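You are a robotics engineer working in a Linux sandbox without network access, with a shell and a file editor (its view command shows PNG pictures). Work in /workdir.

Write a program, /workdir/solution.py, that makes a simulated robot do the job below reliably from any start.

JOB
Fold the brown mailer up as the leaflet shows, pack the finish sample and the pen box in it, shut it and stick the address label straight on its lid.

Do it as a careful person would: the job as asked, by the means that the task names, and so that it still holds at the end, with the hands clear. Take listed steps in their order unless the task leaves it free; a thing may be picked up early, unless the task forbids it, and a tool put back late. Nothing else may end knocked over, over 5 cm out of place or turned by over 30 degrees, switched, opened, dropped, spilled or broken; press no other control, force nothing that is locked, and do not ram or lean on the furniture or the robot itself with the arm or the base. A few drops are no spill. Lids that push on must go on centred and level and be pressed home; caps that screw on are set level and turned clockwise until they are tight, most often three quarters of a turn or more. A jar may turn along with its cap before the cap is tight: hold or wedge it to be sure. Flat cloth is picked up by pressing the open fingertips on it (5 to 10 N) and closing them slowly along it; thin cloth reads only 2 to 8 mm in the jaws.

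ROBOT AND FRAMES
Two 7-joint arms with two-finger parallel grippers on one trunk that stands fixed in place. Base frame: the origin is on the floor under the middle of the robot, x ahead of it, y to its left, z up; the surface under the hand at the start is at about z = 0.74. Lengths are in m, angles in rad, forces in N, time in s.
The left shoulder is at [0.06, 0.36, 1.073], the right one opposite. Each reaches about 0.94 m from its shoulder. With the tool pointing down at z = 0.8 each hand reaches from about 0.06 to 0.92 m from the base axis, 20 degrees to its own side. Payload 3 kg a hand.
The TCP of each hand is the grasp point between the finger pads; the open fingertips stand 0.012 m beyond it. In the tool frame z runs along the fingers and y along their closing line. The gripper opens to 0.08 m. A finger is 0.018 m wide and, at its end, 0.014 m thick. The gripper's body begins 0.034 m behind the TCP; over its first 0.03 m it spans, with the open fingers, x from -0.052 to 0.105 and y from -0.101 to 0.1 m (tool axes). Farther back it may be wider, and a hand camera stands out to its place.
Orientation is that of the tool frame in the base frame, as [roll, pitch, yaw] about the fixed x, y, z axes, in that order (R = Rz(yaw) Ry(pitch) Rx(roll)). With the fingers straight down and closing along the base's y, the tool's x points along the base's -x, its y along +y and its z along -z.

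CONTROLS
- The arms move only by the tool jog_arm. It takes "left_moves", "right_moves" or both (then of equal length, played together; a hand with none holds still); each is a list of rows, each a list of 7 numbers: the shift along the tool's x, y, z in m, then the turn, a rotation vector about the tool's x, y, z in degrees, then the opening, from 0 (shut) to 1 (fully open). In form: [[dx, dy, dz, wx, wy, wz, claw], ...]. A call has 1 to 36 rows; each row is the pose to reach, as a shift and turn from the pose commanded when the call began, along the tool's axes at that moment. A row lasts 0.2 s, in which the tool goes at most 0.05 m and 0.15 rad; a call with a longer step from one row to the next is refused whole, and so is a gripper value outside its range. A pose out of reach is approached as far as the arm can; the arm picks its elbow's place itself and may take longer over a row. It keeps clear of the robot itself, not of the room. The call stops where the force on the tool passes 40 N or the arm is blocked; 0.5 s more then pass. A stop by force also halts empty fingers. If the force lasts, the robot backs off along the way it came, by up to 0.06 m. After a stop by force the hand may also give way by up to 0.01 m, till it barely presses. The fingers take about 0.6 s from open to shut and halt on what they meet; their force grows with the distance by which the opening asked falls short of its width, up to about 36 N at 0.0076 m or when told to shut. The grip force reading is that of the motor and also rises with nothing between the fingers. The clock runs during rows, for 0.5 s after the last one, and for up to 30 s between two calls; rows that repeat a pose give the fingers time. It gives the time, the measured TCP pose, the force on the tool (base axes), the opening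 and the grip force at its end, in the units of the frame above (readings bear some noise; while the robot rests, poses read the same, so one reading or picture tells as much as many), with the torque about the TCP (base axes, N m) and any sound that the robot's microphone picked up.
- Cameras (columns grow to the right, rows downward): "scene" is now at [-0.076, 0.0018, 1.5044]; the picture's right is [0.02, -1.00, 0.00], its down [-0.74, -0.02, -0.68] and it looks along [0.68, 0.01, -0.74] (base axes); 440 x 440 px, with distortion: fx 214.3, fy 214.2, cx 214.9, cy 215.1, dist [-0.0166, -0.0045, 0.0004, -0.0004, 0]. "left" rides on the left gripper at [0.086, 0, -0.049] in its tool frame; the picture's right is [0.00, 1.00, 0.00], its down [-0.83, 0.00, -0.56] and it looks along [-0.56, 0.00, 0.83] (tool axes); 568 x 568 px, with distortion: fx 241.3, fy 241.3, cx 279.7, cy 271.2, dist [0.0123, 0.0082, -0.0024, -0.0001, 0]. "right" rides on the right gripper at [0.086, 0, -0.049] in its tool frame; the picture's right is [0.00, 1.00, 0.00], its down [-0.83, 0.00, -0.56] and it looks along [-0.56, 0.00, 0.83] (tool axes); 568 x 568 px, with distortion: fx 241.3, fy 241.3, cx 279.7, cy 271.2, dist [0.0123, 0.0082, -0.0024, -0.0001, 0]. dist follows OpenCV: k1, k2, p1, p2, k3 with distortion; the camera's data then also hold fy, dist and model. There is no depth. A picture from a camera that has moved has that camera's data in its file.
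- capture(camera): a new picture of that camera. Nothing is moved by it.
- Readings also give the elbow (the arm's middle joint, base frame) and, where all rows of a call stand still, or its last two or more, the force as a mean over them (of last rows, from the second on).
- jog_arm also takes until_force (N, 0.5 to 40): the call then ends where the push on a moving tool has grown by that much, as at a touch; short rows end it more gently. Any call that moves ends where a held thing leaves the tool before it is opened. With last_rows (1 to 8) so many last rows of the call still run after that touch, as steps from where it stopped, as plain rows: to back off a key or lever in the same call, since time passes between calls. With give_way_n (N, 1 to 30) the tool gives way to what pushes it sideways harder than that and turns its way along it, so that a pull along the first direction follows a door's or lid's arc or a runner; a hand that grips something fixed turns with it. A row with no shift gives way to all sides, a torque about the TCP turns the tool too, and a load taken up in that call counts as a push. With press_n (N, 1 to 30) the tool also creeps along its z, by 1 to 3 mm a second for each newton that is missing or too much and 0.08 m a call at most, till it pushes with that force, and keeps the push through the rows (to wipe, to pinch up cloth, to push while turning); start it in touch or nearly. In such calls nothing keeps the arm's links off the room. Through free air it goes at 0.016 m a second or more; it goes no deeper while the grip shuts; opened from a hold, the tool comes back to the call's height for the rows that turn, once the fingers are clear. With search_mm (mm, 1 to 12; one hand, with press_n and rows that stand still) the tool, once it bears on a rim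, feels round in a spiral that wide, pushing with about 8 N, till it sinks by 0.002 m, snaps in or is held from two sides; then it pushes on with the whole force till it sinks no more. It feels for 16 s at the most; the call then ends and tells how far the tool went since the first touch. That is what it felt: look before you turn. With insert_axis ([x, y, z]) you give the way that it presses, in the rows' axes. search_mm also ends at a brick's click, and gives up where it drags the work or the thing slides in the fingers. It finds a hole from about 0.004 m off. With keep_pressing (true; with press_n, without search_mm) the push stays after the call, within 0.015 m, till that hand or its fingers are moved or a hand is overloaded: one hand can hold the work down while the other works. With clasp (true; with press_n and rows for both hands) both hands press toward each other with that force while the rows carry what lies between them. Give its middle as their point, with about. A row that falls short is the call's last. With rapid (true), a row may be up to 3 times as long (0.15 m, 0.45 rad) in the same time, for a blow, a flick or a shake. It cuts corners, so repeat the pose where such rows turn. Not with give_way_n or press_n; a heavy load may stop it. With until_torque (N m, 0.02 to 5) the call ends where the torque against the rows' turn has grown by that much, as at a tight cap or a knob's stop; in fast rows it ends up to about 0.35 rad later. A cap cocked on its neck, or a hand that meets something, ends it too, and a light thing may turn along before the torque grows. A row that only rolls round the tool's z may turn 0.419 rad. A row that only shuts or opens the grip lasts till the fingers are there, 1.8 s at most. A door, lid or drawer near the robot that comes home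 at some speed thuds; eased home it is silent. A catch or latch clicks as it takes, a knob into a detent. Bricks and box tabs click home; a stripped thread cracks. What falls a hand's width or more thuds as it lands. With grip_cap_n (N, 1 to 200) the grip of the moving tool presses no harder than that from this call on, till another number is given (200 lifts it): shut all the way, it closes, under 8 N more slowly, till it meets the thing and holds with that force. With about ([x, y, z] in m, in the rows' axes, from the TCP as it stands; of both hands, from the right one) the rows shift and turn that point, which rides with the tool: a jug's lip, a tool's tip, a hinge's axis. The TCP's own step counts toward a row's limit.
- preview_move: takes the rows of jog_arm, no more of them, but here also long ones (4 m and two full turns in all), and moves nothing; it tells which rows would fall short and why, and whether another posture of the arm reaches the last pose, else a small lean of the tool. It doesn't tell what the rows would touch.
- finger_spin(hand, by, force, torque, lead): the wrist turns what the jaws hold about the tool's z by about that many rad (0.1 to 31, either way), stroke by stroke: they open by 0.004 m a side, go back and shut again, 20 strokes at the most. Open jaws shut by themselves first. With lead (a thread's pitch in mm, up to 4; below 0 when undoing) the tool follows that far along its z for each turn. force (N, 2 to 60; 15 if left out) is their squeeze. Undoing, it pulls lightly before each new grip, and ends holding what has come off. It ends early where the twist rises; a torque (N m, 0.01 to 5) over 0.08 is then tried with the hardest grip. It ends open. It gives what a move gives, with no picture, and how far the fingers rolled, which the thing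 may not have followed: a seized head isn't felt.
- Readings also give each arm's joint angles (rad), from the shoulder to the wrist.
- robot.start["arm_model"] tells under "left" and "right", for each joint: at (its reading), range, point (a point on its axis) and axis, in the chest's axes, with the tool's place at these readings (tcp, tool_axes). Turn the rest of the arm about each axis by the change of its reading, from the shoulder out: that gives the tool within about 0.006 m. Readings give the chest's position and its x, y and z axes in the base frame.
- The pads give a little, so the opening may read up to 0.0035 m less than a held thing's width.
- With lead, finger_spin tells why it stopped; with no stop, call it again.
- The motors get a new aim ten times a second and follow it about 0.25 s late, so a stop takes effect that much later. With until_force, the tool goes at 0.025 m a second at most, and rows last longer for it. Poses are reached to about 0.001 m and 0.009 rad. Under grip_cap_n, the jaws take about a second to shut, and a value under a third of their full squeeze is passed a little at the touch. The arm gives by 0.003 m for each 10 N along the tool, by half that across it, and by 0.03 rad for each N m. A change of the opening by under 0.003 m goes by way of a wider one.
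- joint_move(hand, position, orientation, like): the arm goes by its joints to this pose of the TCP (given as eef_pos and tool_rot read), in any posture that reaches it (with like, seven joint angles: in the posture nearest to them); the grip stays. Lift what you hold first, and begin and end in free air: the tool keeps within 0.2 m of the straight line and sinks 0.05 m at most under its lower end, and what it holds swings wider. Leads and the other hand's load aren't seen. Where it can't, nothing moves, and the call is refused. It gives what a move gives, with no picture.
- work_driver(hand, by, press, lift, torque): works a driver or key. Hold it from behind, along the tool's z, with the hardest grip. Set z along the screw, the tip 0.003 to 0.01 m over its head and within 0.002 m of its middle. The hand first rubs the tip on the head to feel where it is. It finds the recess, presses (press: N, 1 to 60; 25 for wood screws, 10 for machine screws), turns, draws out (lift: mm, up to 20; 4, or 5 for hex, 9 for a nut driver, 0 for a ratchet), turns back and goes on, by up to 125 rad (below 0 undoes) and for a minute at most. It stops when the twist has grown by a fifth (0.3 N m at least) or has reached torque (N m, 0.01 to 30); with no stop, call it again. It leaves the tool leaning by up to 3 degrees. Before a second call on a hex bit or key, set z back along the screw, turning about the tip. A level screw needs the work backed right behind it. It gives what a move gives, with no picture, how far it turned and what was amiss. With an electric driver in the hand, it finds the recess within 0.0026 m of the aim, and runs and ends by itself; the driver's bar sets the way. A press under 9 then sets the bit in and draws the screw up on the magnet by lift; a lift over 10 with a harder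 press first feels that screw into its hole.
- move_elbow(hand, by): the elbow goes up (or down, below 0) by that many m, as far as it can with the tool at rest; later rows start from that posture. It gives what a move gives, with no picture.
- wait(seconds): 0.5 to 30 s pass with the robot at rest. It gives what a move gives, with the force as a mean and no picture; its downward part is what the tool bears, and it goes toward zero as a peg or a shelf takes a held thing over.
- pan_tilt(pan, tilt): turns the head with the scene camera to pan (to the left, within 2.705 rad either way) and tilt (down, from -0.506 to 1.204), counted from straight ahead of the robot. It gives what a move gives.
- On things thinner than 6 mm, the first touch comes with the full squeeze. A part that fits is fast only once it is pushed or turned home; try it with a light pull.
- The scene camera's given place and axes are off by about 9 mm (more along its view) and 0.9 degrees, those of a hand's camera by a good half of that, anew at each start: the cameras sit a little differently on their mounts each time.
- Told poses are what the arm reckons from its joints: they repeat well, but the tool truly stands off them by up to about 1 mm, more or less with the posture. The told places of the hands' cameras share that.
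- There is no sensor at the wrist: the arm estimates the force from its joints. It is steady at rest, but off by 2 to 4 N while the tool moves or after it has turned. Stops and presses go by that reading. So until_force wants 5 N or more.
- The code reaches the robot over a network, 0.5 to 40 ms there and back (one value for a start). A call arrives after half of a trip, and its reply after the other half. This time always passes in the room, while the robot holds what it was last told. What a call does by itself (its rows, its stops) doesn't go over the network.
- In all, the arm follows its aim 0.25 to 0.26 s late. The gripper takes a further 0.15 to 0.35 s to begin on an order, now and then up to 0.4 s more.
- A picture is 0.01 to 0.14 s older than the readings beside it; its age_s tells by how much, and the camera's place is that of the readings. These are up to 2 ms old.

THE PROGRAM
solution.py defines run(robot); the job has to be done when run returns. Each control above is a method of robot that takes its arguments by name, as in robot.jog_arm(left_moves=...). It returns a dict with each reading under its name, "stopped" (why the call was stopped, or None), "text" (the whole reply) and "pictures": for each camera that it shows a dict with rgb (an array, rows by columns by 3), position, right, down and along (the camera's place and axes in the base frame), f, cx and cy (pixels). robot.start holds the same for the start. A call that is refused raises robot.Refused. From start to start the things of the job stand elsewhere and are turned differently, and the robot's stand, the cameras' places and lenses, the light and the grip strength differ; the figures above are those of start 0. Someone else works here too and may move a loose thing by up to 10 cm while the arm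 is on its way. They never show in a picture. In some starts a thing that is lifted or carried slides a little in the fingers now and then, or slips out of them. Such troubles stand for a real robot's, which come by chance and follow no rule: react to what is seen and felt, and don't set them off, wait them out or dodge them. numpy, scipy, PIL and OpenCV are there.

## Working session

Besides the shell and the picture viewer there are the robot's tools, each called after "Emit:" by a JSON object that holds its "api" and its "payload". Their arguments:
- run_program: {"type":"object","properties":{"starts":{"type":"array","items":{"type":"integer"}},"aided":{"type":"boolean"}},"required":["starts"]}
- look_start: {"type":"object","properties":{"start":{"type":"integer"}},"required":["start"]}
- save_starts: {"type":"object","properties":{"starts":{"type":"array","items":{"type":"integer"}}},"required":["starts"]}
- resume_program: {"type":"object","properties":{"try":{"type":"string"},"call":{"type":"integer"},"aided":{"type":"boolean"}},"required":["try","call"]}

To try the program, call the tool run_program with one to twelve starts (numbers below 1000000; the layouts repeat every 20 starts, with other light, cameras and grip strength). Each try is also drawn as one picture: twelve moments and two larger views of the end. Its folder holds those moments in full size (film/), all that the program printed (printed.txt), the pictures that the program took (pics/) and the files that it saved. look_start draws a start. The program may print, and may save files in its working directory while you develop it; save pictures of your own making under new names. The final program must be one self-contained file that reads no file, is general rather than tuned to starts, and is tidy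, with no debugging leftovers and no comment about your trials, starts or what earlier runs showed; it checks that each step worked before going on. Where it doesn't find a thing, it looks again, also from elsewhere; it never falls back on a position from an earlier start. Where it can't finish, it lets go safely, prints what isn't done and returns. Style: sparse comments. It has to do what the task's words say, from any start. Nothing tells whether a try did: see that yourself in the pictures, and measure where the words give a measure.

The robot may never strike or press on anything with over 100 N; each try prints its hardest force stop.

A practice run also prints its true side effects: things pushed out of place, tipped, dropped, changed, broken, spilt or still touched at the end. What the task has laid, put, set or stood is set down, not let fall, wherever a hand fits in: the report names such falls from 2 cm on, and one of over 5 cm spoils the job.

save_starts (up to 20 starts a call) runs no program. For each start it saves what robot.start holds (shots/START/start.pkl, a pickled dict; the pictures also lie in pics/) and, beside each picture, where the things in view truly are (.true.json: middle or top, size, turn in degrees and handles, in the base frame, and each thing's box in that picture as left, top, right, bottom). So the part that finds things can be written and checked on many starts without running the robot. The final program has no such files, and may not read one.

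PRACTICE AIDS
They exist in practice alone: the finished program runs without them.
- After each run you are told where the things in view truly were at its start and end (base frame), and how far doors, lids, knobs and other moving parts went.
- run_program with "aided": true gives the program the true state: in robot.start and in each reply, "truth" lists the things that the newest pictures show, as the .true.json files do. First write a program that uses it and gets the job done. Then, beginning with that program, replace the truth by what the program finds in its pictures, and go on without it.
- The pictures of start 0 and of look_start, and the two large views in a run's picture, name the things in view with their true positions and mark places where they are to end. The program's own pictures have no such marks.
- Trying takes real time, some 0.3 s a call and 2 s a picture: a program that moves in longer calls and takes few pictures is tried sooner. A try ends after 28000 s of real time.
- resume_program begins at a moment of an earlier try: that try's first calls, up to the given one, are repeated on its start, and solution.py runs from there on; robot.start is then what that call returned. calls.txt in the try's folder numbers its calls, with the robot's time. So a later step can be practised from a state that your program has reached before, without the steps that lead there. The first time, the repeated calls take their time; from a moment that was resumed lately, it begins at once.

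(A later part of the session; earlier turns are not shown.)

```bash
cd /workdir && cat dev/vision.py dev/aid.py dev/aid2.py b.sh lg
```

```text
def rect(x0, x1, y0, y1):
    return [(x0, y0), (x1, y0), (x1, y1), (x0, y1)]


def whole(half):
    return half + [(-x, y) for x, y in half[::-1]]


def prism(outline, low, high):
    return np.array([[(x, y, z) for x, y in outline] for z in (low, high)], float)


# The blank, x to the right and y toward the lid: each panel's parent, a point of its crease, and its outline.
EAR = [(80, 54), (123, 54), (127, 57), (127, 93), (102, 107.5), (80, 109)]
WING = [(72, 114), (79, 114.5), (92.5, 121.3), (105, 132.4), (115, 145.4), (122, 158), (122, 186.6), (72, 204.5)]
PANELS = {
    'base': (None, None, rect(-83.2, 83.2, -51.5, 51.5)),
    'front': ('base', (0, -51.5), whole([(80, -51.5), (80, -110), (11, -110), (9, -104), (4, -100)])),
    'back': ('base', (0, 51.5), rect(-80, 80, 51.5, 110.7)),
    'lid': ('back', (0, 110.7), rect(-72, 72, 110.7, 210.2)),
    'flap': ('lid', (0, 210.2), whole([(67.5, 210.2), (67.5, 244), (62, 257), (49, 263.4)])),
    **{name + SIDE[side]: (parent.format(SIDE[side]), (side * crease, 0), [(side * x, y) for x, y in outline])
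       for side in SIDE for name, parent, crease, outline in (
           ('front ear', 'front', 80, [(x, -y) for x, y in EAR]),
           ('back ear', 'back', 80, EAR),
           ('wing', 'lid', 72, WING),
           ('outer', 'base', 83.2, rect(83.2, 142.3, -53, 53)),
           ('ridge', 'outer{}', 142.3, rect(142.3, 149.1, -49, 49)),
           ('inner', 'ridge{}', 149.1, [(149.1, -49), (206, -46), (206, 46), (149.1, 49)]))}}


def mailer(folds):
    """The panels as prisms, their creases bent by the given angles."""
    places, prisms = {None: (np.eye(3), np.zeros(3))}, []
    for name, (parent, crease, outline) in PANELS.items():
        R, t = places[parent]
        if folds.get(name):
            pivot, axis = np.array([*crease, 1.5]), np.sign([crease[1], -crease[0], 0])
            bend = Rot.from_rotvec(axis * folds[name], degrees=True).as_matrix()
            R, t = R @ bend, t + R @ (pivot - bend @ pivot)
        places[name] = R, t
        prisms.append(prism(outline, 0, 3) @ R.T + t)
    return prisms


class View:
    """A picture with its camera.

    `mount` corrects the camera: shift, turn, focal length (%) and how far colours bleed (pixels); `grey` its colour cast.
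    """

    def __init__(self, picture, mount, grey, hands=()):
        self.picture, self.mount, self.hands = picture, mount, hands
        self.eye = np.array(picture['position']) * 1000 - [0, 0, TABLE]
        self.axes = Rot.from_matrix([picture[k] for k in ('right', 'down', 'along')]).as_matrix()
        self.K = np.array([[picture['f'], 0, picture['cx']], [0, picture.get('fy', picture['f']), picture['cy']], [0, 0, 1]])
        rgb = cv2.undistort(np.asarray(picture['rgb'], np.float32), self.K, np.array(picture.get('dist', np.zeros(5)), float))
        self.valid = cv2.erode(np.uint8(rgb.max(2) > 0), np.ones((5, 5), np.uint8), borderValue=0)
        self.rgb = cv2.GaussianBlur(rgb, (0, 0), 0.6) / np.float32(grey)
        red, green, blue = cv2.split(self.rgb)
        self.card = np.clip(((red - blue) / (red + blue + 12) - 0.08) / 0.2, 0, 1)
        self.teal = np.clip(((green - red) / (green + red + 12) - 0.02) / 0.1, 0, 1)
        self.light = cv2.morphologyEx(3 * np.log(red + 12), cv2.MORPH_CLOSE, np.ones((5, 5), np.uint8))

    def project(self, points):
        """Pixels, and the mm that a pixel spans there."""
        q = ((points - self.eye) @ self.axes.T - self.mount[:3]) @ Rot.from_rotvec(self.mount[3:6], degrees=True).as_matrix().T
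        depth = np.maximum(q[..., 2] * (1 - self.mount[6] / 100), 5)
        return q[..., :2] / depth[..., None] * np.diag(self.K)[:2] + self.K[:2, 2], depth / self.K[0, 0]

    def paint(self, solids, zoom=1):
        mask = np.zeros(np.multiply(self.card.shape, zoom), np.uint8)
        for solid in solids:
            pixels, scale = self.project(solid.reshape(-1, 3))
            if scale.max() > 0.05:
                corners = np.round(((np.clip(pixels, -9999, 9999) + 0.5) * zoom - 0.5) * 8).astype(np.int32)
                cv2.fillConvexPoly(mask, cv2.convexHull(corners), 1, shift=3)
        return mask

    def clear(self):
        return cv2.erode(self.valid * (1 - self.paint(self.hands)), np.ones((7, 7), np.uint8))

    def at(self, image, points):
        """The image's values at these points; nan where they are out of view or behind a hand."""
        pixels = self.project(points)[0]
        values = probe(image, pixels)
        values[probe(self.clear(), pixels) == 0] = np.nan
        return values

    def edges(self, image, prisms, reach):
        """Pairs points of the prisms' silhouette with where `image` falls off, within `reach` mm of them.

        Returns the points (as weights of the corners), their outward normals and the pixels found (nan for none).
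        """
        corners, weights, tangents = np.concatenate([p.reshape(-1, 3) for p in prisms]), [], []
        unit, first = np.eye(len(corners)), 0
        for n in (p.shape[1] for p in prisms):
            for i in range(n):
                for a, b in np.add([(i, (i + 1) % n), (n + i, n + (i + 1) % n), (i, n + i)], first):
                    length = np.linalg.norm(corners[b] - corners[a])
                    for s in np.arange(3, length - 2.9, 4):
                        tangents.append((unit[b] - unit[a]) / length)
                        weights.append(unit[a] + s * tangents[-1])
            first += 2 * n
        weights, tangents = np.array(weights + weights), np.concatenate([tangents, np.negative(tangents)])
        pixels, scale = self.project(weights @ corners)
        normals = (self.project((weights + tangents) @ corners)[0] - pixels)[:, ::-1] * [1, -1]
        stretch = np.linalg.norm(normals, axis=1) + 1e-9
        normals /= stretch[:, None]
        solid = probe(self.paint(prisms, 3), (pixels[:, None] + normals[:, None] * np.c_[[-2, 0.6, 2, 4]] + 0.5) * 3 - 0.5)
        keep = (solid == [1, 0, 0, 0]).all(1) & (scale > 0.15) & (stretch * scale > 0.35)
        keep &= probe(self.clear(), pixels[:, None])[:, 0] > 0
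        weights, pixels, normals, scale = weights[keep], pixels[keep], normals[keep], scale[keep]
        if not keep.any():
            return weights, normals, pixels
        span, offsets = np.clip(reach / scale, 2.5, 40)[:, None], np.arange(-44, 44.1, 0.5)
        profile = probe(image, pixels[:, None] + normals[:, None] * offsets[:, None], cv2.BORDER_REPLICATE)
        fall = np.pad(profile[:, :-8] - profile[:, 8:], ((0, 0), (4, 4)))
        best = (fall * np.clip(1 - (offsets / span / 1.3) ** 2, 0, 1)).argmax(1)
        slope = np.clip(-np.gradient(profile, axis=1), 1e-6, None) ** 2 * (np.abs(offsets - offsets[best, None]) < 3.1)
        shift = (slope * offsets).sum(1) / slope.sum(1)
        shift[(fall[np.arange(len(best)), best] < 0.35) | (np.abs(shift) > span[:, 0])] = np.nan
        return weights, normals, pixels + normals * shift[:, None]


def probe(image, pixels, border=cv2.BORDER_CONSTANT):
    return cv2.remap(image, np.clip(pixels, -9999, 9999).astype(np.float32), None, cv2.INTER_LINEAR, borderMode=border)


def fit(scene, colour, guess, spread, reaches=(16, 10, 6, 4, 3)):
    """Adjusts x till the prisms in scene(x), a list of (view, prisms), lie on the edges of that colour.

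    Returns x and the share of the visible silhouette that was found.
    """
    def misses(x):
        out = []
        for (view, prisms), (weights, normals, found) in zip(scene(x), pairs):
            if len(weights):
                pixels, scale = view.project(weights @ np.concatenate([p.reshape(-1, 3) for p in prisms]))
                out.append((((pixels - found) * normals).sum(1) + view.mount[7]) * scale / np.hypot(0.7, 0.4 * scale))
        return np.concatenate(out + [[np.nan]])

    guess, spread = np.array(guess, float), np.array(spread, float)
    x = guess.copy()
    for reach in reaches:
        pairs = [view.edges(getattr(view, colour), prisms, reach) for view, prisms in scene(x)]
        miss = misses(x)
        seen = np.isfinite(miss)
        J = np.array([(misses(x + 0.05 * e) - miss)[seen] / 0.05 for e in np.eye(len(x))]).T
        step = np.zeros(len(x))
        for width in np.linspace(reach / 2, max(1.0, reach / 5), 6):
            weight = 0.1 / (1 + ((miss[seen] + J @ step) / width) ** 2)
            step = -np.linalg.solve(J.T * weight @ J + np.diag(spread ** -2.0), J.T * weight @ miss[seen] + (x - guess) / spread ** 2)
        x += step
    return x, np.mean(np.abs(misses(x)) < 2.2)


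def grid(x0, x1, y0, y1, z, step=3):
    return np.mgrid[x0:x1:step, y0:y1:step, z:z + 1][..., 0].transpose(1, 2, 0).astype(float)


def search(view, places, layers):
    """Where on a grid of places, and how turned, each layer's outlines stand out best in its image; and how much."""
    size = int(max(np.linalg.norm(o, axis=1).max() for _, outlines in layers for o in outlines) / 3) + 6
    plans = [view.at(image, places) for image, _ in layers]
    known, plans, best = np.float32(np.isfinite(plans[0])), np.nan_to_num(plans), (0.0, None)

    def mean(plan, mask):
        total, share = (cv2.filter2D(image, -1, mask / mask.sum(), borderType=cv2.BORDER_CONSTANT) for image in (plan, known))
        return total / np.where(share > 0.4, share, np.nan)

    for yaw in range(-180, 180, 6):
        match = np.inf
        for plan, (_, outlines) in zip(plans, layers):
            inside = np.zeros((2 * size + 1, 2 * size + 1), np.float32)
            for outline in outlines:
                corners = (np.array(outline) @ [cs(yaw), cs(yaw + 90)] / 3 + size)[:, ::-1]
                cv2.fillPoly(inside, [np.round(corners * 8).astype(np.int32)], 1, shift=3)
            around = cv2.dilate(inside, cv2.getStructuringElement(cv2.MORPH_ELLIPSE, (7, 7))) - inside
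            contrast = np.clip(np.nan_to_num(mean(plan, inside) - mean(plan, around)), 1e-3, None)
            match = 1 / (1 / match + 1 / (len(layers) * contrast))
        if match.max() > best[0]:
            best = match.max(), Frame(*places.reshape(-1, 3)[match.argmax(), :2], yaw)
    return best


def sweep(views, prisms, F):
    """The place around F at which the most of these panels fall on card in the views."""
    points = np.concatenate([0.85 * p[1] + 0.15 * p[1].mean(0) for p in prisms])
    shifts, best = grid(-136, 137, -136, 137, 0, 8).reshape(-1, 1, 3), (0, F)
    for yaw in range(-42, 43, 6):
        cloud = shifts + F.moved(0, 0, yaw).point(points)
        score = sum(np.nan_to_num(view.at(view.card, cloud), nan=0.8).sum(1) for view in views)
        if score.max() > best[0]:
            best = score.max(), Frame(*(F.o + shifts[score.argmax(), 0])[:2], F.yaw + yaw)
    return best[1]


BLANK = [outline for _, _, outline in PANELS.values()]
SAMPLE = rect(-45, 45, -27, 27)
PEN_BODY, PEN_BAND = rect(-38, 55, -13, 13), rect(-54, -39, -12, 12)
LABEL = rect(-31, 31, -41, 41)


def spot(view, name, places):
    return search(view, places, {
        'mailer': [(view.card, BLANK)],
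        'finish sample': [(view.teal, [SAMPLE])],
        'pen box': [(view.light, [PEN_BODY]), (view.teal, [PEN_BAND])],
        'address label': [(view.light / 4, [LABEL])]}[name])


def table_edge(views):
    """How far ahead the light table top begins."""
    places = grid(165, 460, -250, 350, 0, 1)[:, ::5]
    plans = np.hstack([view.at(view.light, places) for view in views])
    rise = np.clip(np.nan_to_num(plans[6:] - plans[:-6]), -2, 2).sum(1)
    need(rise.max() > 30, "the table's edge was not found")
    near = np.abs(np.arange(len(rise)) - rise.argmax()) < 6
    return np.average(places[3:-3, 0, 0], weights=rise ** 2 * near)
VERB=0; JOINTS=0; FINE=[]
KNOWN={}
def things(A):
    KNOWN.update({t['name']:t for t in A.r.get('truth',[])}); return KNOWN
def tframe(A,name='brown mailer'):
    m=things(A)[name]; yaw=m['yaw']; T={t['name']:t for t in A.r['truth']}
    if name=='brown mailer' and all(abs(t.get('now',0))<1 for n,t in T.items() if 'front' not in n) and 'brown mailer tuck flap' in T:
        d=np.array(T['brown mailer tuck flap']['pivot'])-m['centre']; yaw=np.degrees(np.arctan2(d[1],d[0]))-90
    return Frame(m['centre'][0]*1000,m['centre'][1]*1000,yaw)
def short(n): return ''.join(w[0] for w in n.split()[2:]).upper()
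def show(A,tag,F=None,cam=None,only=None,**ang):
    if cam:
        for c in cam.split(): A.look(c)
    T={t['name']:t for t in A.r.get('truth',[])}
    s=f"{tag} t={A.r['time']:.0f}"
    if 'brown mailer' in T:
        m=T['brown mailer']; F_=F or BASE
        s+=" M(%.0f %.0f %.0f) %.0f/%s"%(*F_.local(np.array(m['centre'])*1000-[0,0,TABLE]),wrap(m['yaw']-F_.yaw),m['tilt'])
    now={short(n):round(t['now']) for n,t in sorted(T.items()) if 'now' in t}
    s+=' '+' '.join(f"{n}={a}" for n,a in now.items() if (abs(a-LAST.get(n,0))>1 or n in ang) and n not in FINE)
    s+=''.join(' %s?'%n for n in ang if n not in now)
    if FINE: s+=' ['+' '.join('%.1f'%t['now'] for k in FINE for n,t in T.items() if short(n)==k)+']'
    LAST.update({n:a for n,a in now.items() if abs(a-LAST.get(n,0))>1 or n in ang})
    for h in HANDS:
        f=(F or BASE).R.inv().apply(A.force(h))
        s+=' %s(%.0f %.0f %.0f|%.1f)'%(h[0],*f,A.r[h+'_finger_gap']*1000)
        if F is not None and VERB:
            m=A.measured(h); e=(*F.R.inv().apply(m.p-A.cmd[h].p),np.degrees((m.R*A.cmd[h].R.inv()).magnitude()))
            if np.abs(e).max()>1.5: s+='e(%.0f %.0f %.0f/%.0f)'%e
    for h in HANDS:
        q=A.r[h+'_joint angles']
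        if abs(q[5])<0.15: s+=' SING'+h[0]+str([round(x,1) for x in q]).replace(' ','')
    if JOINTS: s+=' q'+' '.join(str([round(q,1) for q in A.r[h+'_joint angles']]).replace(' ','') for h in HANDS)
    extra=[l for l in A.r['text'].split('\n') if 'sound' in l.lower() or 'click' in l.lower() or 'heard' in l.lower()]
    print(s.replace('-0 ','0 ').replace('-0)','0)').replace('-0|','0|'),*extra)
LAST={}
def run(robot):
    try: trial(robot)
    except Failed as e:
        print('FAILED',str(e)[:60])
        for c in('scene','left','right'): robot.capture(camera=c)
import json
LOG={}; RESUME={}
class Arms(Arms):
    def __init__(s,robot):
        super().__init__(robot); k='%.1f'%robot.start['time']
        if RESUME and robot.start['time']>0:
            k=min(RESUME,key=lambda t:abs(float(t)-robot.start['time'])); s.cmd={h:Pose(v[:3],Rot.from_rotvec(v[3:6]),v[6]) for h,v in RESUME[k].items()}; LOG[k]=RESUME[k]
    def force(s,h): return np.array(s.r[h+'_ft_force'])
    def note(s): LOG['%.2f'%s.r['time']]={h:np.r_[P.p,P.R.as_rotvec(),P.g].round(5).tolist() for h,P in s.cmd.items()}
    def move(s,*a,**k):
        w=super().move(*a,**k); s.note(); return w
    def wait(s,t): super().wait(t); s.note()
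    def swivel(s,*a,**k): super().swivel(*a,**k); s.note()
def run(robot):
    try: trial(robot)
    except Failed as e:
        print('FAILED',str(e)[:70])
        for c in('scene','left','right'): robot.capture(camera=c)
    finally: json.dump(LOG,open('cmd.json','w'))
def lab(A,tag,F,cam='right'):
    if 'truth' not in A.r: return show(A,tag,None if F.o[1]<-150 else F)
    for c in cam.split(): A.look(c)
    for t in A.r['truth']:
        if t['name']=='address label': print(tag,'t=%.1f'%A.r['time'],'label (%.1f %.1f %.1f)'%tuple(F.local(np.array(t['centre'])*1000-[0,0,TABLE])),'yaw %.0f'%wrap(t['yaw']-F.yaw),{k:v for k,v in t.items() if k not in('name','centre','yaw','box')},*[' %s(%.0f %.0f %.0f|%.1f)'%(h[0],*F.R.inv().apply(A.force(h)),A.r[h+'_finger_gap']*1000) for h in HANDS])


import pickle,base64,zlib
def tnow(A):
    return {t['name'][13:]:t['now'] for t in A.r.get('truth',[]) if 'now' in t}
TN={'front':'front wall','back':'back wall','lid':'lid','flap':'tuck flap',**{a+' '+s:s+' '+b for s in HANDS for a,b in(('front ear','front ear'),('back ear','back ear'),('wing','lid wing'),('outer','outer wall'),('ridge','wall top'),('inner','inner wall'))}}
DUMP=1; ND=[0]
def dump(A,kind,views,**k):
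    if DUMP: ND[0]+=1; pickle.dump(dict(kind=kind,t=A.r['time'],views=[(v.picture,v.mount,v.grey_,v.hands) for v in views],truth=dict(FRESH),**k),open('d%02d.pkl'%ND[0],'wb'))
FRESH={}
def ft(F): return (*F.o[:2],F.yaw)
def verify(A,name,I,view,txt):
    t=FRESH.get(name); dump(A,name,[view],I=I and ft(I))
    if I: print(name[:3],txt,'(%.0f %.0f %.0f)'%ft(I) if I else None,'err %.1f %.1f %.1f'%(*(I.o[:2]-np.array(t['centre'][:2])*1000),wrap(I.yaw-t['yaw'],180)) if t and I else '')
WAS={}
def watch(A):
    for t in A.r.get('truth',[]):
        n=t['name']
        if n not in('finish sample','pen box','brown mailer','label feeder'): continue
        p=np.array(t['centre'])*1000-[0,0,TABLE]; P=A.measured('left'); q=P.R.inv().apply(p-P.p)
        held=n[0] in 'fp' and np.linalg.norm(q)<60 and A.cmd['left'].g==0 and P.g>(40 if n[0]=='f' else 20)
        v=np.r_[q,wrap(t['yaw']-P.R.as_euler('xyz',degrees=True)[2]+45,180)-45,t['tilt']] if held else np.r_[p,t['yaw'],t['tilt']]
        o=WAS.get(n)
        if o is None or o[0]!=held or np.abs(wrap(o[1]-v)).max()>(25 if n[0]=='b' else 2.5):
            WAS[n]=held,v
            if o is not None and (n[0]!='b' or A.F and np.linalg.norm(A.F.o-p)>25 and min(A.cmd[h].p[2] for h in HANDS)>100): print('  ',n[:3],'held' if held else 'at','t=%.0f'%A.r['time'],*['%.0f'%x for x in v])
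    if A.r.get('heard'): print('   heard',A.r['heard'])
class View(View):
    def __init__(s,p,m,g,h=()): s.grey_=g; super().__init__(p,m,g,h)
class Cell(Cell):
    def move(s,*a,**k):
        FRESH.clear(); w=super().move(*a,**k); watch(s); return w
    def see(s,c):
        v=super().see(c); FRESH.update({t['name']:t for t in s.r.get('truth',[])}); return v
    def match(s,views,F,folds,*a,**k):
        r=super().match(views,F,folds,*a,**k); dump(s,'mailer',views,F=ft(F),folds=dict(folds)); G=r[1]
        o='loc#%d t=%.0f %.2f d(%.1f %.1f %.1f)'%(ND[0],s.r['time'],r[0],*F.local(G.o)[:2],G.yaw-F.yaw); t=FRESH.get('brown mailer')
        if t: o+=' err(%.1f %.1f %.1f)'%(*-G.local(np.array(t['centre'])*1000)[:2],wrap(G.yaw-t['yaw']))
        for n,a in r[2].items():
            t=FRESH.get('brown mailer '+TN[n],{}).get('now')
            if abs(a-folds[n])>7 or t is not None and abs(t-a)>7: o+=' %s=%.0f'%(short('b m '+TN[n]),a)+('/%.0f'%t if t is not None else '')
        print(o); return r
HOOK=lambda A:0; CUR=[]; STATE=None; STAGES=(0,99)
def enc(v): return ('F',*ft(v)) if isinstance(v,Frame) else ('P',v.p,v.R.as_rotvec(),v.g) if isinstance(v,Pose) else {k:enc(x) for k,x in v.items()} if isinstance(v,dict) else v
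def dec(v): return {k:dec(x) for k,x in v.items()} if isinstance(v,dict) else v if not isinstance(v,tuple) else Frame(*v[1:]) if v[0]=='F' else Pose(v[1],Rot.from_rotvec(v[2]),v[3])
def trial(robot):
    global VERB; VERB=1; A=Cell(robot); CUR.append(A)
    if STATE: A.__dict__.update(dec(pickle.loads(zlib.decompress(base64.b64decode(STATE)))))
    HOOK(A)
    for i,step in enumerate([s for _,ss in JOB for s in ss]+[None]):
        if i<STAGES[0]: continue
        open('state%d.txt'%i,'w').write(base64.b64encode(zlib.compress(pickle.dumps(enc({k:v for k,v in A.__dict__.items() if k not in('robot','r','views')})))).decode())
        print('== s%d'%i,*[str([round(q,1) for q in A.r[h+'_joint angles']]).replace(' ','') for h in HANDS],'t=%.1f'%A.r['time'])
        if i>STAGES[1] or not step: break
        step(A)
def run(robot):
    try: trial(robot)
    except Failed as e:
        print('FAILED',str(e)[:90])
        for c in('scene','left','right'): robot.capture(camera=c)
        withdraw(CUR[0])
import builtins,sys
def print(*a,**k):
    if 'robot_link' not in sys.argv[0] and 'solution' not in sys.argv[0]: return builtins.print(*a,**k)
    with open('log.txt','a') as f: builtins.print(*a,**k,file=f)
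    if str(a[0])[:4] in('FAIL','Not ','Done'): builtins.print(*a,**k)
#!/bin/bash
# b.sh first last [RUN_startN] : development build; with a run, for resuming it at stage `first`
cd /workdir/dev; cat base.py aid.py vision.py cell.py drag.py front.py sides.py pack.py close.py label.py main.py aid2.py > ../solution.py; cd ..
echo "STAGES=($1,$2)" >> solution.py
if [ -n "$3" ]; then d=$(ls -d runs/$3* | head -1); echo "STATE='$(cat $(find $d -name state$1.txt))'" >> solution.py
t=$(grep "^== s$1 " $(find $d -name log.txt) | sed 's/.*t=//'); echo $d; grep " $t s" $d/calls.txt; fi
python -m py_compile solution.py
python names.py
#!/bin/bash
# lg RUN_startN [first [last]] : log of those stages
f=$(find /workdir/runs/$1 -name log.txt); awk -v a=${2:-0} -v b=${3:-99} '/^== s/{s=substr($2,2)+0} s>=a&&s<=b' $f | cut -c1-${W:-170}
```

```bash
cd /workdir && cat dev/drag.py dev/front.py dev/pack.py dev/label.py
```

```text
PRESS_POINTS = np.array([[side * x, y, 0] for side in (-1, 1) for x, y in (
    (30, -90), (65, -90), (105, -80), (125, -32), (170, -28), (170, 0), (170, 28), (125, 32), (105, 78), (60, 110),
    (85, 145), (100, 172), (50, 190), (15, 195), (40, 235), (60, -45), (60, 0), (60, 55), (110, 0), (20, 150))], float)


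def sliding(side):
    """Wrist leaning away from the robot, so that the hand never lines up with the forearm."""
    return rot('z', -15 * side) * rot('y', 13) * plumb(180)


def drag(A, F, G):
    """Slides the flat blank toward G under the fingertips of both hands."""
    here, there = F.moved(0, MIDDLE), G.moved(0, MIDDLE)
    turn = wrap(there.yaw - here.yaw)
    if abs(turn) > 30:
        there = Frame(max(there.o[0] + 30, 390), there.o[1], there.yaw)
    far = np.linalg.norm(there.o - here.o)
    limit = 25 if far > 60 else 50
    there = Frame(*there.o[:2], here.yaw + np.clip(turn, -limit, limit))
    way = [Frame(*here.toward(there, t).o[:2], here.toward(there, t * t).yaw).moved(0, -MIDDLE) for t in np.linspace(0, 1, 9)]
    tracks = np.array([H.point(PRESS_POINTS) for H in way])
    usable = (tracks[..., 0].min(0) > A.edge + 25) & (tracks[..., 0].max(0) < A.edge + DEPTH - 65)
    usable &= np.linalg.norm(tracks - feeder(A), axis=2).min(0) > 215
    apart = tracks[:, :, None] - tracks[:, None, :]
    score = np.minimum(apart[..., 1].min(0), 290) - 0.2 * np.abs(apart[..., 0].mean(0)) - 1e3 * ~(usable[:, None] & usable)
    picks = np.unravel_index(score.argmax(), score.shape)
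    paths = {HAND[side]: [BASE.pose(p - [0, 0, 1.5], sliding(side), 0, (-8.8, 0, 12)) for p in tracks[:, i]]
             for side, i in zip(HAND, picks)}
    land(A, {h: path[0] for h, path in paths.items()}, 50)
    A.move(paths, v=18)
    A.F = way[np.argmin(sum(np.linalg.norm([P.p - A.cmd[h].p for P in path], axis=1) for h, path in paths.items()))]
    show(A, 'dragged %.0f' % score.max(), A.F)  #dbg


def overlook(A):
    """Both hands look down on the flat blank."""
    x, y, _ = A.F.point([0, MIDDLE, 0])
    hover(A, dict(A.cmd), 50)
    for side in HAND:
        untwist(A, side)
    hover(A, {HAND[side]: Pose([max(x - 40, 380), y - side * 150, 130], sliding(side)) for side in HAND}, 50)
    return A.locate()


def align(A):
    """Slides the blank till it lies square, its front wall over the table's edge."""
    G = Frame(A.edge + 70, 80, -90)
    for _ in range(14):
        F = overlook(A)
        if (np.abs(G.local(F.o)) < [15, 4.5, 1]).all() and abs(wrap(F.yaw - G.yaw)) < 3:
            return
        drag(A, F, G)
    raise Failed('the flat mailer could not be slid into place')
def leaning(side, deg):
    """Fingers closing along the mailer's y, camera outward, wrist leaning out to that side."""
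    return rot('y', side * deg) * plumb(90 - 90 * side)


def on_pad(F, p, R, g, toward, over=0.0):
    """Puts p on the pad of the finger that lies toward the given direction, `over` mm from its tip."""
    return F.pose(p, R, g, (0, np.sign(R.apply([0, 1, 0]) @ toward) * g / 2, 12 - over))


def unwind(P, Q, t):
    """A pose between two, the camera passing on the robot's side so that the wrist stays in range."""
    def split(R):
        z = R.apply([0, 0, 1])
        axis = np.cross([0, 0, -1], z)
        tilt = axis / max(np.linalg.norm(axis), 1e-9) * np.arccos(np.clip(-z[2], -1, 1))
        x = (Rot.from_rotvec(-tilt) * R).apply([1, 0, 0])
        return np.r_[tilt, np.degrees(np.arctan2(x[1], x[0])) % 360]
    mean = (1 - t) * split(P.R) + t * split(Q.R)
    return Pose(P.p + t * (Q.p - P.p), Rot.from_rotvec(mean[:3]) * plumb(mean[3]), Q.g)


def hover(A, goals, height):
    """Rises to the given height, crosses over and stays there."""
    def high(P):
        return P.up(max(0.0, height - P.p[2]))
    ends = {h: (high(A.cmd[h]), high(P)) for h, P in goals.items()}
    A.go({h: [P] + [unwind(P, Q, t) for t in (0.33, 0.67, 1)] for h, (P, Q) in ends.items()})


def park(A, *sides):
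    hover(A, {HAND[side]: Pose([590, -side * 360, 290], plumb(180), 80) for side in sides}, 230)


def untwist(A, side):
    """Working close to its shoulder can wind an arm up; this unwinds it high above the table."""
    h = HAND[side]
    q = A.r[h + '_joint angles']
    if abs(q[2]) > 0.8 or abs(q[4]) > 1.8:
        park(A, side)
        A.r = A.robot.move_elbow(hand=h, by=0.3)
        print('untwist', h, q, A.r[h + '_joint angles'])  #dbg
        A.rejoint(h, [0, 0, 0, 2.15, 0, 1, 0])
        print(A.r[h + '_joint angles'])  #dbg


def land(A, goals, height=90):
    hover(A, goals, height)
    A.go({h: P.up(max(0.0, 24 - P.p[2])) for h, P in goals.items()}, v=200)
    A.go(goals, v=14)


def touch_down(A, h, depth):
    """Lowers what the hand holds till it meets the table; returns the height of the fingertips."""
    need(A.move({h: A.cmd[h].up(-depth)}, v=8, until_force=6), 'the card in the %s hand does not reach the table' % h)
    return A.measured(h).p[2] - 12


def fork(A, h):
    """Shuts the fingers on a panel whose edge lies on one of them, which turns the panel up."""
    for _ in range(3):
        if A.layers(h) > 1:
            A.grip(h, 20)
            A.grip(h, 0)
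    return A.layers(h) == 1


def between(a, b, step):
    a, b = np.array(a, float), np.array(b, float)
    return [a + t * (b - a) for t in steps(0, 1, step / max(np.abs(b - a).max(), 1e-6))]


def under_front(F, y, z, lean):
    return on_pad(F, [30, y, z], rot('x', lean) * plumb(0), 54, [0, -1, 0], 14)


def front_grip(F, side, x, lean, roll=0.0, g=0.0, r=40.0):
    """The hand on the front wall, r from its crease, about which it rolls the wall outward."""
    p = np.array([side * x, -51.5, 1.5]) + rot('x', roll).apply([0, 0, r])
    return F.pose(p, rot('x', roll) * leaning(side, lean), g)


def catch_front(A, F):
    """Lifts the front wall where it overhangs the table; tells whether the right hand has got hold of it."""
    pin = F.pose([-25, 195, -2], leaning(-1, 18), 56, (8.8, 0, 12))
    goals = {'left': pin.up(1), 'right': under_front(F, -124, 26, 20)}
    hover(A, goals, 90)
    A.swivel('left', 0)
    A.swivel('right', 1.3)
    land(A, goals)
    A.go({'right': [under_front(F, -124, 0, 20), under_front(F, -108, 0, 20), under_front(F, -105, 28, 25),
                    under_front(F, -99, 50, 35)]}, v=40)
    show(A, 'under', F)  #dbg
    A.go({'right': A.cmd['right'].shifted(F.R.apply([0, -8, -9])).gap(20)}, v=6)
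    A.go({'left': [pin.up(20), pin.shifted(F.R.apply([-50, 30, 40])), pin.shifted(F.R.apply([-140, 30, 60]))],
          'right': A.cmd['right'].gap(0)})
    A.wait(0.5)
    show(A, 'fgrip', F)  #dbg
    if fork(A, 'right'):
        return True
    A.go({'right': [under_front(F, -99, 50, 35), under_front(F, -135, 40, 20)]}, v=40)
    return False


def raise_front(A, F):
    """Creases the front wall and keeps hold of it."""
    A.go({'right': [front_grip(F, 1, 30, 0, roll, r=42) for roll in steps(35, 0, 8)]})
    r = touch_down(A, 'right', 22)
    show(A, 'r%.0f' % r, F)  #dbg
    A.go({'right': [front_grip(F, 1, 30, 0, roll, r=r) for roll in steps(0, -32, 8)]})
    A.wait(8)
    show(A, 'f122', F, FW=122)  #dbg
    A.go({'right': [front_grip(F, 1, 30, 0, roll, r=r) for roll in steps(-32, 14, 8)]})
    A.grip('right', 24)
    A.go({'right': front_grip(F, 1, 30, 20, 14, 24), 'left': under_flap(F, 240, 120)})
    show(A, 'loose', F, FW=68)  #dbg
    need(A.pinch('right'), 'the front wall has slipped away')


def under_flap(F, y, z):
    return on_pad(F, [0, y, z], rot('x', -35) * plumb(180), 38, [0, 1, 0], 14)


def flap_grip(F, r, wall, flap):
    """The hand on the tuck flap, r from its crease; back wall and lid lie in line. Angles are to the table."""
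    return F.pose([0, *([51.5, 1.5] + 158.7 * cs(wall) + r * cs(flap))], rot('x', flap - 90) * plumb(180))


def catch_flap(A, F):
    """Seesaws the blank on the table's edge at F, so that a finger gets under the tuck flap, and grips that."""
    for _ in range(3):
        A.go({'right': front_grip(F, 1, 30, 20).up(1), 'left': under_flap(F, 282, 100)}, v=120)
        A.go({'right': front_grip(F, 1, 30, 20, 12).up(-10)}, v=20)
        show(A, 'tipped', F, 'left')  #dbg
        A.go({'left': under_flap(F, 282, 33)}, v=100)
        A.go({'left': under_flap(F, 252, 33)}, v=40)
        show(A, 'in', F)  #dbg
        A.go({'right': front_grip(F, 1, 30, 20)})
        A.grip('right', 60)
        if fork(A, 'left'):
            break
        show(A, 'missed', F)  #dbg
        A.grip('left', 38)
        A.go({'left': under_flap(F, 282, 33)}, v=40)
        need(A.pinch('right'), 'the front wall has slipped away')
    need(A.layers('left') == 1, 'the tuck flap could not be gripped')
    show(A, 'shut', F)  #dbg
    A.go({'left': [flap_grip(F, 36, 0, a) for a in steps(55, 90, 8)]}, v=60)
    r = touch_down(A, 'left', 26)
    show(A, 'r%.0f' % r, F, TF=90)  #dbg
    A.go({'left': [flap_grip(F, r, 0, a) for a in steps(90, 62, 8)]})
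    need(A.pinch('right'), 'the front wall has slipped away')
    show(A, 'flap', F, TF=62)  #dbg
    return r - 1.5


def raise_back(A, F, G, r):
    """Swings back wall and lid up while carrying the blank to G, then folds them far over."""
    last = (0, 62, 0, 0)
    for stage in ((45, 50, -8, 0.4), (86, 68, 3, 0.9), (42, 56, 2, 1)):
        way = [(F.toward(G, t), wall, flap, roll) for wall, flap, roll, t in between(last, stage, 6)]
        A.go({'left': [flap_grip(H, r, wall, flap) for H, wall, flap, _ in way],
              'right': [front_grip(H, 1, 30, 20, roll).up(1) for H, _, _, roll in way]}, v=140)
        last = stage
        show(A, stage, way[-1][0], BW=stage[0], TF=stage[1] - stage[0], FW=90 - stage[2])  #dbg
    A.go({'right': front_grip(G, 1, 30, 20, 18)})
    A.grip('right', 30)
    show(A, 'relaxed', G)  #dbg
    land(A, {'right': G.pose([184, 0, -5], leaning(1, 12), 58, (8.8, 0, 12))}, 85)
    show(A, 'held', G)  #dbg
    A.go({'left': [flap_grip(G, r + 3, *k) for k in between((42, 52), (100, 82), 6)]}, v=140)
    show(A, 'b100', G, BW=100, TF=-18)  #dbg
    A.go({'left': [flap_grip(G, r + 3, *k) for k in between((100, 82), (151, 125), 6)]}, v=140)
    show(A, 'b153', G, BW=147, TF=-24)  #dbg
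    A.wait(10)
    need(A.layers('left'), 'the tuck flap has slipped away')
    A.go({'left': [flap_grip(G, r + 3, *k) for k in between((151, 125), (82, 84), 7)]}, v=160)
    show(A, 'b84', G, BW=84, TF=0)  #dbg
    A.grip('left', 50)
    A.go({'left': A.cmd['left'].up(55)})
    show(A, 'bfree', G, 'scene', BW=77)  #dbg




DEPTH = 410


def pull_near(A, name):
    """Finds a thing; where it lies by the leaflet, slides it forward under the fingertips, so that the hand has room."""
    for _ in range(3):
        place, top = find(A, name)
        excess = place.o[0] + np.abs(cs(place.yaw)) @ [32, 101] - (A.edge + DEPTH + 17)
        if excess < 0 or place.o[1] > 410:
            break
        P = BASE.pose(place.o + [0, 0, top - 2.5], rot('y', -12) * plumb(180), 0, (8.8, 0, 12))
        hover(A, {'left': P.shifted([-60, 0, 0])}, 70)
        A.go({'left': [P.up(50), P.up(8)]}, v=120)
        A.go({'left': P}, v=14)
        A.move({'left': P.shifted([-excess - 20, 0, 0])}, v=22)
        A.go({'left': A.cmd['left'].up(50)})
        A.places[name] = Frame(place.o[0] - excess - 20, place.o[1], place.yaw)
    return facing(place), top


def pick(A, P, width):
    """Takes what lies at P; tells whether it is as wide as it should be, and lets go if not."""
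    hover(A, {'left': P}, 70)
    if not A.move({'left': P}, v=50):
        A.grip('left', 0)
        if holds(A, width):
            return True
    let_go(A, width)
    return False


def let_go(A, width):
    A.grip('left', width + 16)
    A.go({'left': A.cmd['left'].up(70)}, v=150)


def holds(A, width):
    return abs(A.measured('left').g - width) < 5


def transfer(A, P, Q, width):
    """Carries a thing from P to Q and sets it down there."""
    if pick(A, P, width):
        start = A.cmd['left'].up(max(30, Q.p[2] - P.p[2] + 12))
        above = Q.up(start.p[2] - Q.p[2])
        A.move({'left': [start] + [unwind(start, above, t) for t in (0.5, 1)] + [Q.up(10)]}, v=150)
        show(A, 'carried')  #dbg
        if holds(A, width):
            A.move({'left': A.cmd['left'].up(Q.p[2] - A.cmd['left'].p[2])}, v=18)
        let_go(A, width)


def pile_up(A):
    """Lays the sample clear of the work and the pen box across it, to go into the box as one; returns the sample's place."""
    spares = [Frame(x, y, 180) for x in (590, 645, 700) for y in (450, 495)]
    for _ in range(7):
        S, _ = pull_near(A, 'finish sample')
        if S.o[0] < 575 or S.o[1] < 435:
            pen = A.places['pen box'] or find(A, 'pen box')[0]
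            spare = max(spares, key=lambda G: min(np.linalg.norm(G.o - pen.o), 135))
            transfer(A, S.pose([0, 0, 6], plumb(0), 80), spare.pose([0, 0, 6.5], plumb(0)), 53)
            A.places['finish sample'] = spare
            continue
        seat = facing(S.moved(-20, 0, 90))
        pen, top = pull_near(A, 'pen box')
        if top > 17 and (np.abs(seat.local(pen.o)) < [7, 5, 1]).all() and abs(wrap(pen.yaw - seat.yaw, 180)) < 7:
            return S
        transfer(A, pen.pose([0, 0, top - 11], plumb(0), 60), seat.pose([0, 0, 24], plumb(0)), 25)
        A.places['pen box'] = seat
    raise Failed('the pen box could not be laid on the finish sample')


def piled(view, S, top):
    """Tells whether the view shows the sample at S, with the pen box hiding its far end."""
    near, far = (np.nan_to_num(view.at(view.teal, S.point(grid(x, x + 12, -15, 15, 0) + [0, 0, top]))).mean() for x in (12, -28))
    print('piled %.2f %.2f' % (near, far))  #dbg
    return near > 0.5 and far < 0.3


def slide(A):
    """How far the carried pile has slid toward the camera; infinite if a part of it is gone."""
    P, view = A.cmd['left'], A.see('left')
    S, top = Frame(*P.p[:2], P.R.as_euler('xyz', degrees=True)[2]).moved(-15, 0), P.p[2] - 2
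    dump(A, 'load', [view], P=enc(P))  #dbg
    if not (holds(A, 53) and piled(view, S, top)):
        return np.inf
    view.hands.append(S.point(prism(rect(-60, -7, -56, 56), top, top + 17)))
    share, found = A.outline(view, 'finish sample', S, top)
    print('slide %.2f %.1f' % (share, S.local(found.o)[0]))  #dbg
    return S.local(found.o)[0] if share > 0.5 else np.inf


def lower_pile(A):
    """Carries the pile to the box and lowers it into it; tells whether it got there."""
    def at(x, y, z):
        return A.F.pose([x, y - 11, z + 19], plumb(-90))

    A.move({'left': A.cmd['left'].up(20)}, v=60)
    A.move({'left': [unwind(A.cmd['left'], at(-230, 50, 8), t) for t in (0.5, 1)]}, v=150)
    if abs(slide(A)) > 7:
        return False
    A.move({'left': at(-190, -15, 62)}, v=100)
    for _ in range(3):
        F = A.locate(CAMERAS)
        A.move({'left': at(0, -15, 62)}, v=150)
        if A.locate().near(F, 6, 3):
            break
    show(A, 'above', F)  #dbg
    y = slide(A)
    if abs(y) > 9:
        return False
    return not (A.move({'left': [at(0, y - 4, z) for z in (60, 25)] + [at(0, y, 10)]}, v=60) or A.move({'left': at(0, y, 0)}, v=20))


def pack(A):
    """Puts the sample into the box by its near end, the pen box riding on it."""
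    for _ in range(4):
        start = pile_up(A).pose([15, 0, 7], plumb(0))
        if not pick(A, start.gap(80), 53):
            continue
        if not lower_pile(A) and holds(A, 53):
            hover(A, {'left': start}, A.cmd['left'].p[2] + 60)
            A.move({'left': start.up(25)}, v=100)
            A.move({'left': start}, v=18, until_force=8)
        let_go(A, 51)
        hover(A, {'left': A.F.pose([0, -11, 89], plumb(-90), 70)}, 101)
        F = A.locate()
        show(A, 'packed', F)  #dbg
        if piled(A.views[0], F.moved(0, 4, -90), 20):
            return
        A.places.update({'finish sample': None, 'pen box': None})
    raise Failed('the finish sample and the pen box did not get into the mailer')


LABEL_X = 19


def label_grip(L, y, z, g=0, slope=57, x=16):
    """The right hand at the label's near right corner, its pads sloping up toward the robot."""
    return L.pose([x, y, z], rot('x', 90 - slope) * rot('y', 75) * plumb(180), g)


def upright(L):
    """The label's place, its y pointing into the feeder."""
    return L.moved(0, 0, 180) if wrap(L.yaw) > 0 else L


def feeder(A):
    return upright(A.places['address label']).point([0, 43, 0])


def on_feeder(A, L):
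    view = A.see('right')
    *label, housing = (np.nanmedian(view.at(view.light, L.point(grid(-21, 22, y, y + 12, 75)))) for y in (0, 20, 50))
    print('feeder', (label - housing).round(1)); dump(A, 'feeder', [view], L=ft(L))  #dbg
    return min(label) - housing > 0.8


def peel_label(A):
    """Gets a finger under the label's free end, pinches it and draws it off the feeder."""
    park(A, -1)
    for _ in range(3):
        L = upright(find(A, 'address label')[0])
        A.swivel('right', 0)
        hover(A, {'right': label_grip(L, -7, 74, 48, x=85)}, 130)
        A.go({'right': label_grip(L, -7, 74, 48, x=85)}, v=100)
        if on_feeder(A, L):
            A.go({'right': label_grip(L, -7, 74, 48)}, v=50)
            A.go({'right': label_grip(L, -17, 86, 16)}, v=12)
            A.go({'right': label_grip(L, -19, 88)}, jump=True)
            A.wait(0.7)
            A.go({'right': [label_grip(L, 1, 128), label_grip(L, 1, 150)]}, v=30)
            A.go({'right': label_grip(L, 1, 150, x=75)}, v=100)
            lab(A, 'off', L)  #dbg
            if not on_feeder(A, L):
                return
    raise Failed('the label did not come off its feeder')


def thumb(L, x, y, z):
    return L.pose([x, y, z], leaning(-1, 20), 0, (8.8, 0, 12))


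def stick_label(A):
    """Lays the label's far end on the lid, holds it there and draws the sticky finger out from under the rest."""
    hover(A, {'left': lookout(A.F, -1)}, 120)
    A.go({'left': lookout(A.F, -1)})
    for _ in range(3):
        F = A.F
        A.go({'right': label_grip(F.moved(LABEL_X, 0), 5, 150)}, v=150)
        if A.locate(CAMERAS).near(F, 8, 4):
            break
    F, L = A.F, A.F.moved(LABEL_X, 0)
    hover(A, {'left': thumb(L, -70, 32, 90)}, 120)
    A.go({'right': label_grip(L, 5, 122), 'left': thumb(L, -70, 32, 90)}, v=60)
    lab(A, 'above', F)  #dbg
    A.go({'right': label_grip(L, -12, 92, slope=68)}, v=20)
    lab(A, 'laid', F)  #dbg
    A.go({'left': thumb(L, -17, 32, 70)}, v=100)
    A.move({'left': thumb(L, -17, 32, 52)}, v=10, until_force=8)
    A.go({'left': A.cmd['left'].up(-2)})
    A.go({'right': label_grip(L, -11, 92, 14, 68)})
    A.go({'right': label_grip(L, -40, 86, 14, 68)}, v=15)
    lab(A, 'pull', F)  #dbg
    A.go({'right': label_grip(L, -60, 110, 14, 68, 150)})
    A.go({'left': thumb(L, -17, 32, 120)}, v=40)


def press_label(A):
    """Presses the label on all over, from the end that is stuck to the other."""
    L = A.F.moved(LABEL_X, 0)
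    park(A, 1)
    hover(A, {'left': L.pose([0, 31, 70], plumb(-90))}, 110)
    for y in (31, 15, 0, -15, -31):
        for gap in (0, 28):
            P = L.pose([0, y, 70], plumb(-90), gap)
            A.go({'left': [A.cmd['left'].up(10), P]}, v=50)
            need(A.move({'left': P.up(-20)}, v=12, until_force=7), 'the lid gives way under the label')
            show(A, 'dab z%.1f' % (A.measured('left').p[2] - 12), A.F)  #dbg
    A.go({'left': A.cmd['left'].up(12)}, v=30)
    A.go({'left': L.pose([0, 20, 150], plumb(-90), 80)})
    lab(A, 'done', A.F, 'left')  #dbg
    F = A.locate(('left', 'scene'))
    share, found = A.outline(A.views[0], 'address label', F.moved(LABEL_X, 2), 61)
    print('label %.2f' % share, F.local(found.o).round(1), '%.1f' % (found.yaw - F.yaw))  #dbg
    need(share > 0.6 and found.near(F.moved(LABEL_X, 2), 15, 5), 'the label does not lie straight on the lid')
    park(A, -1)
```

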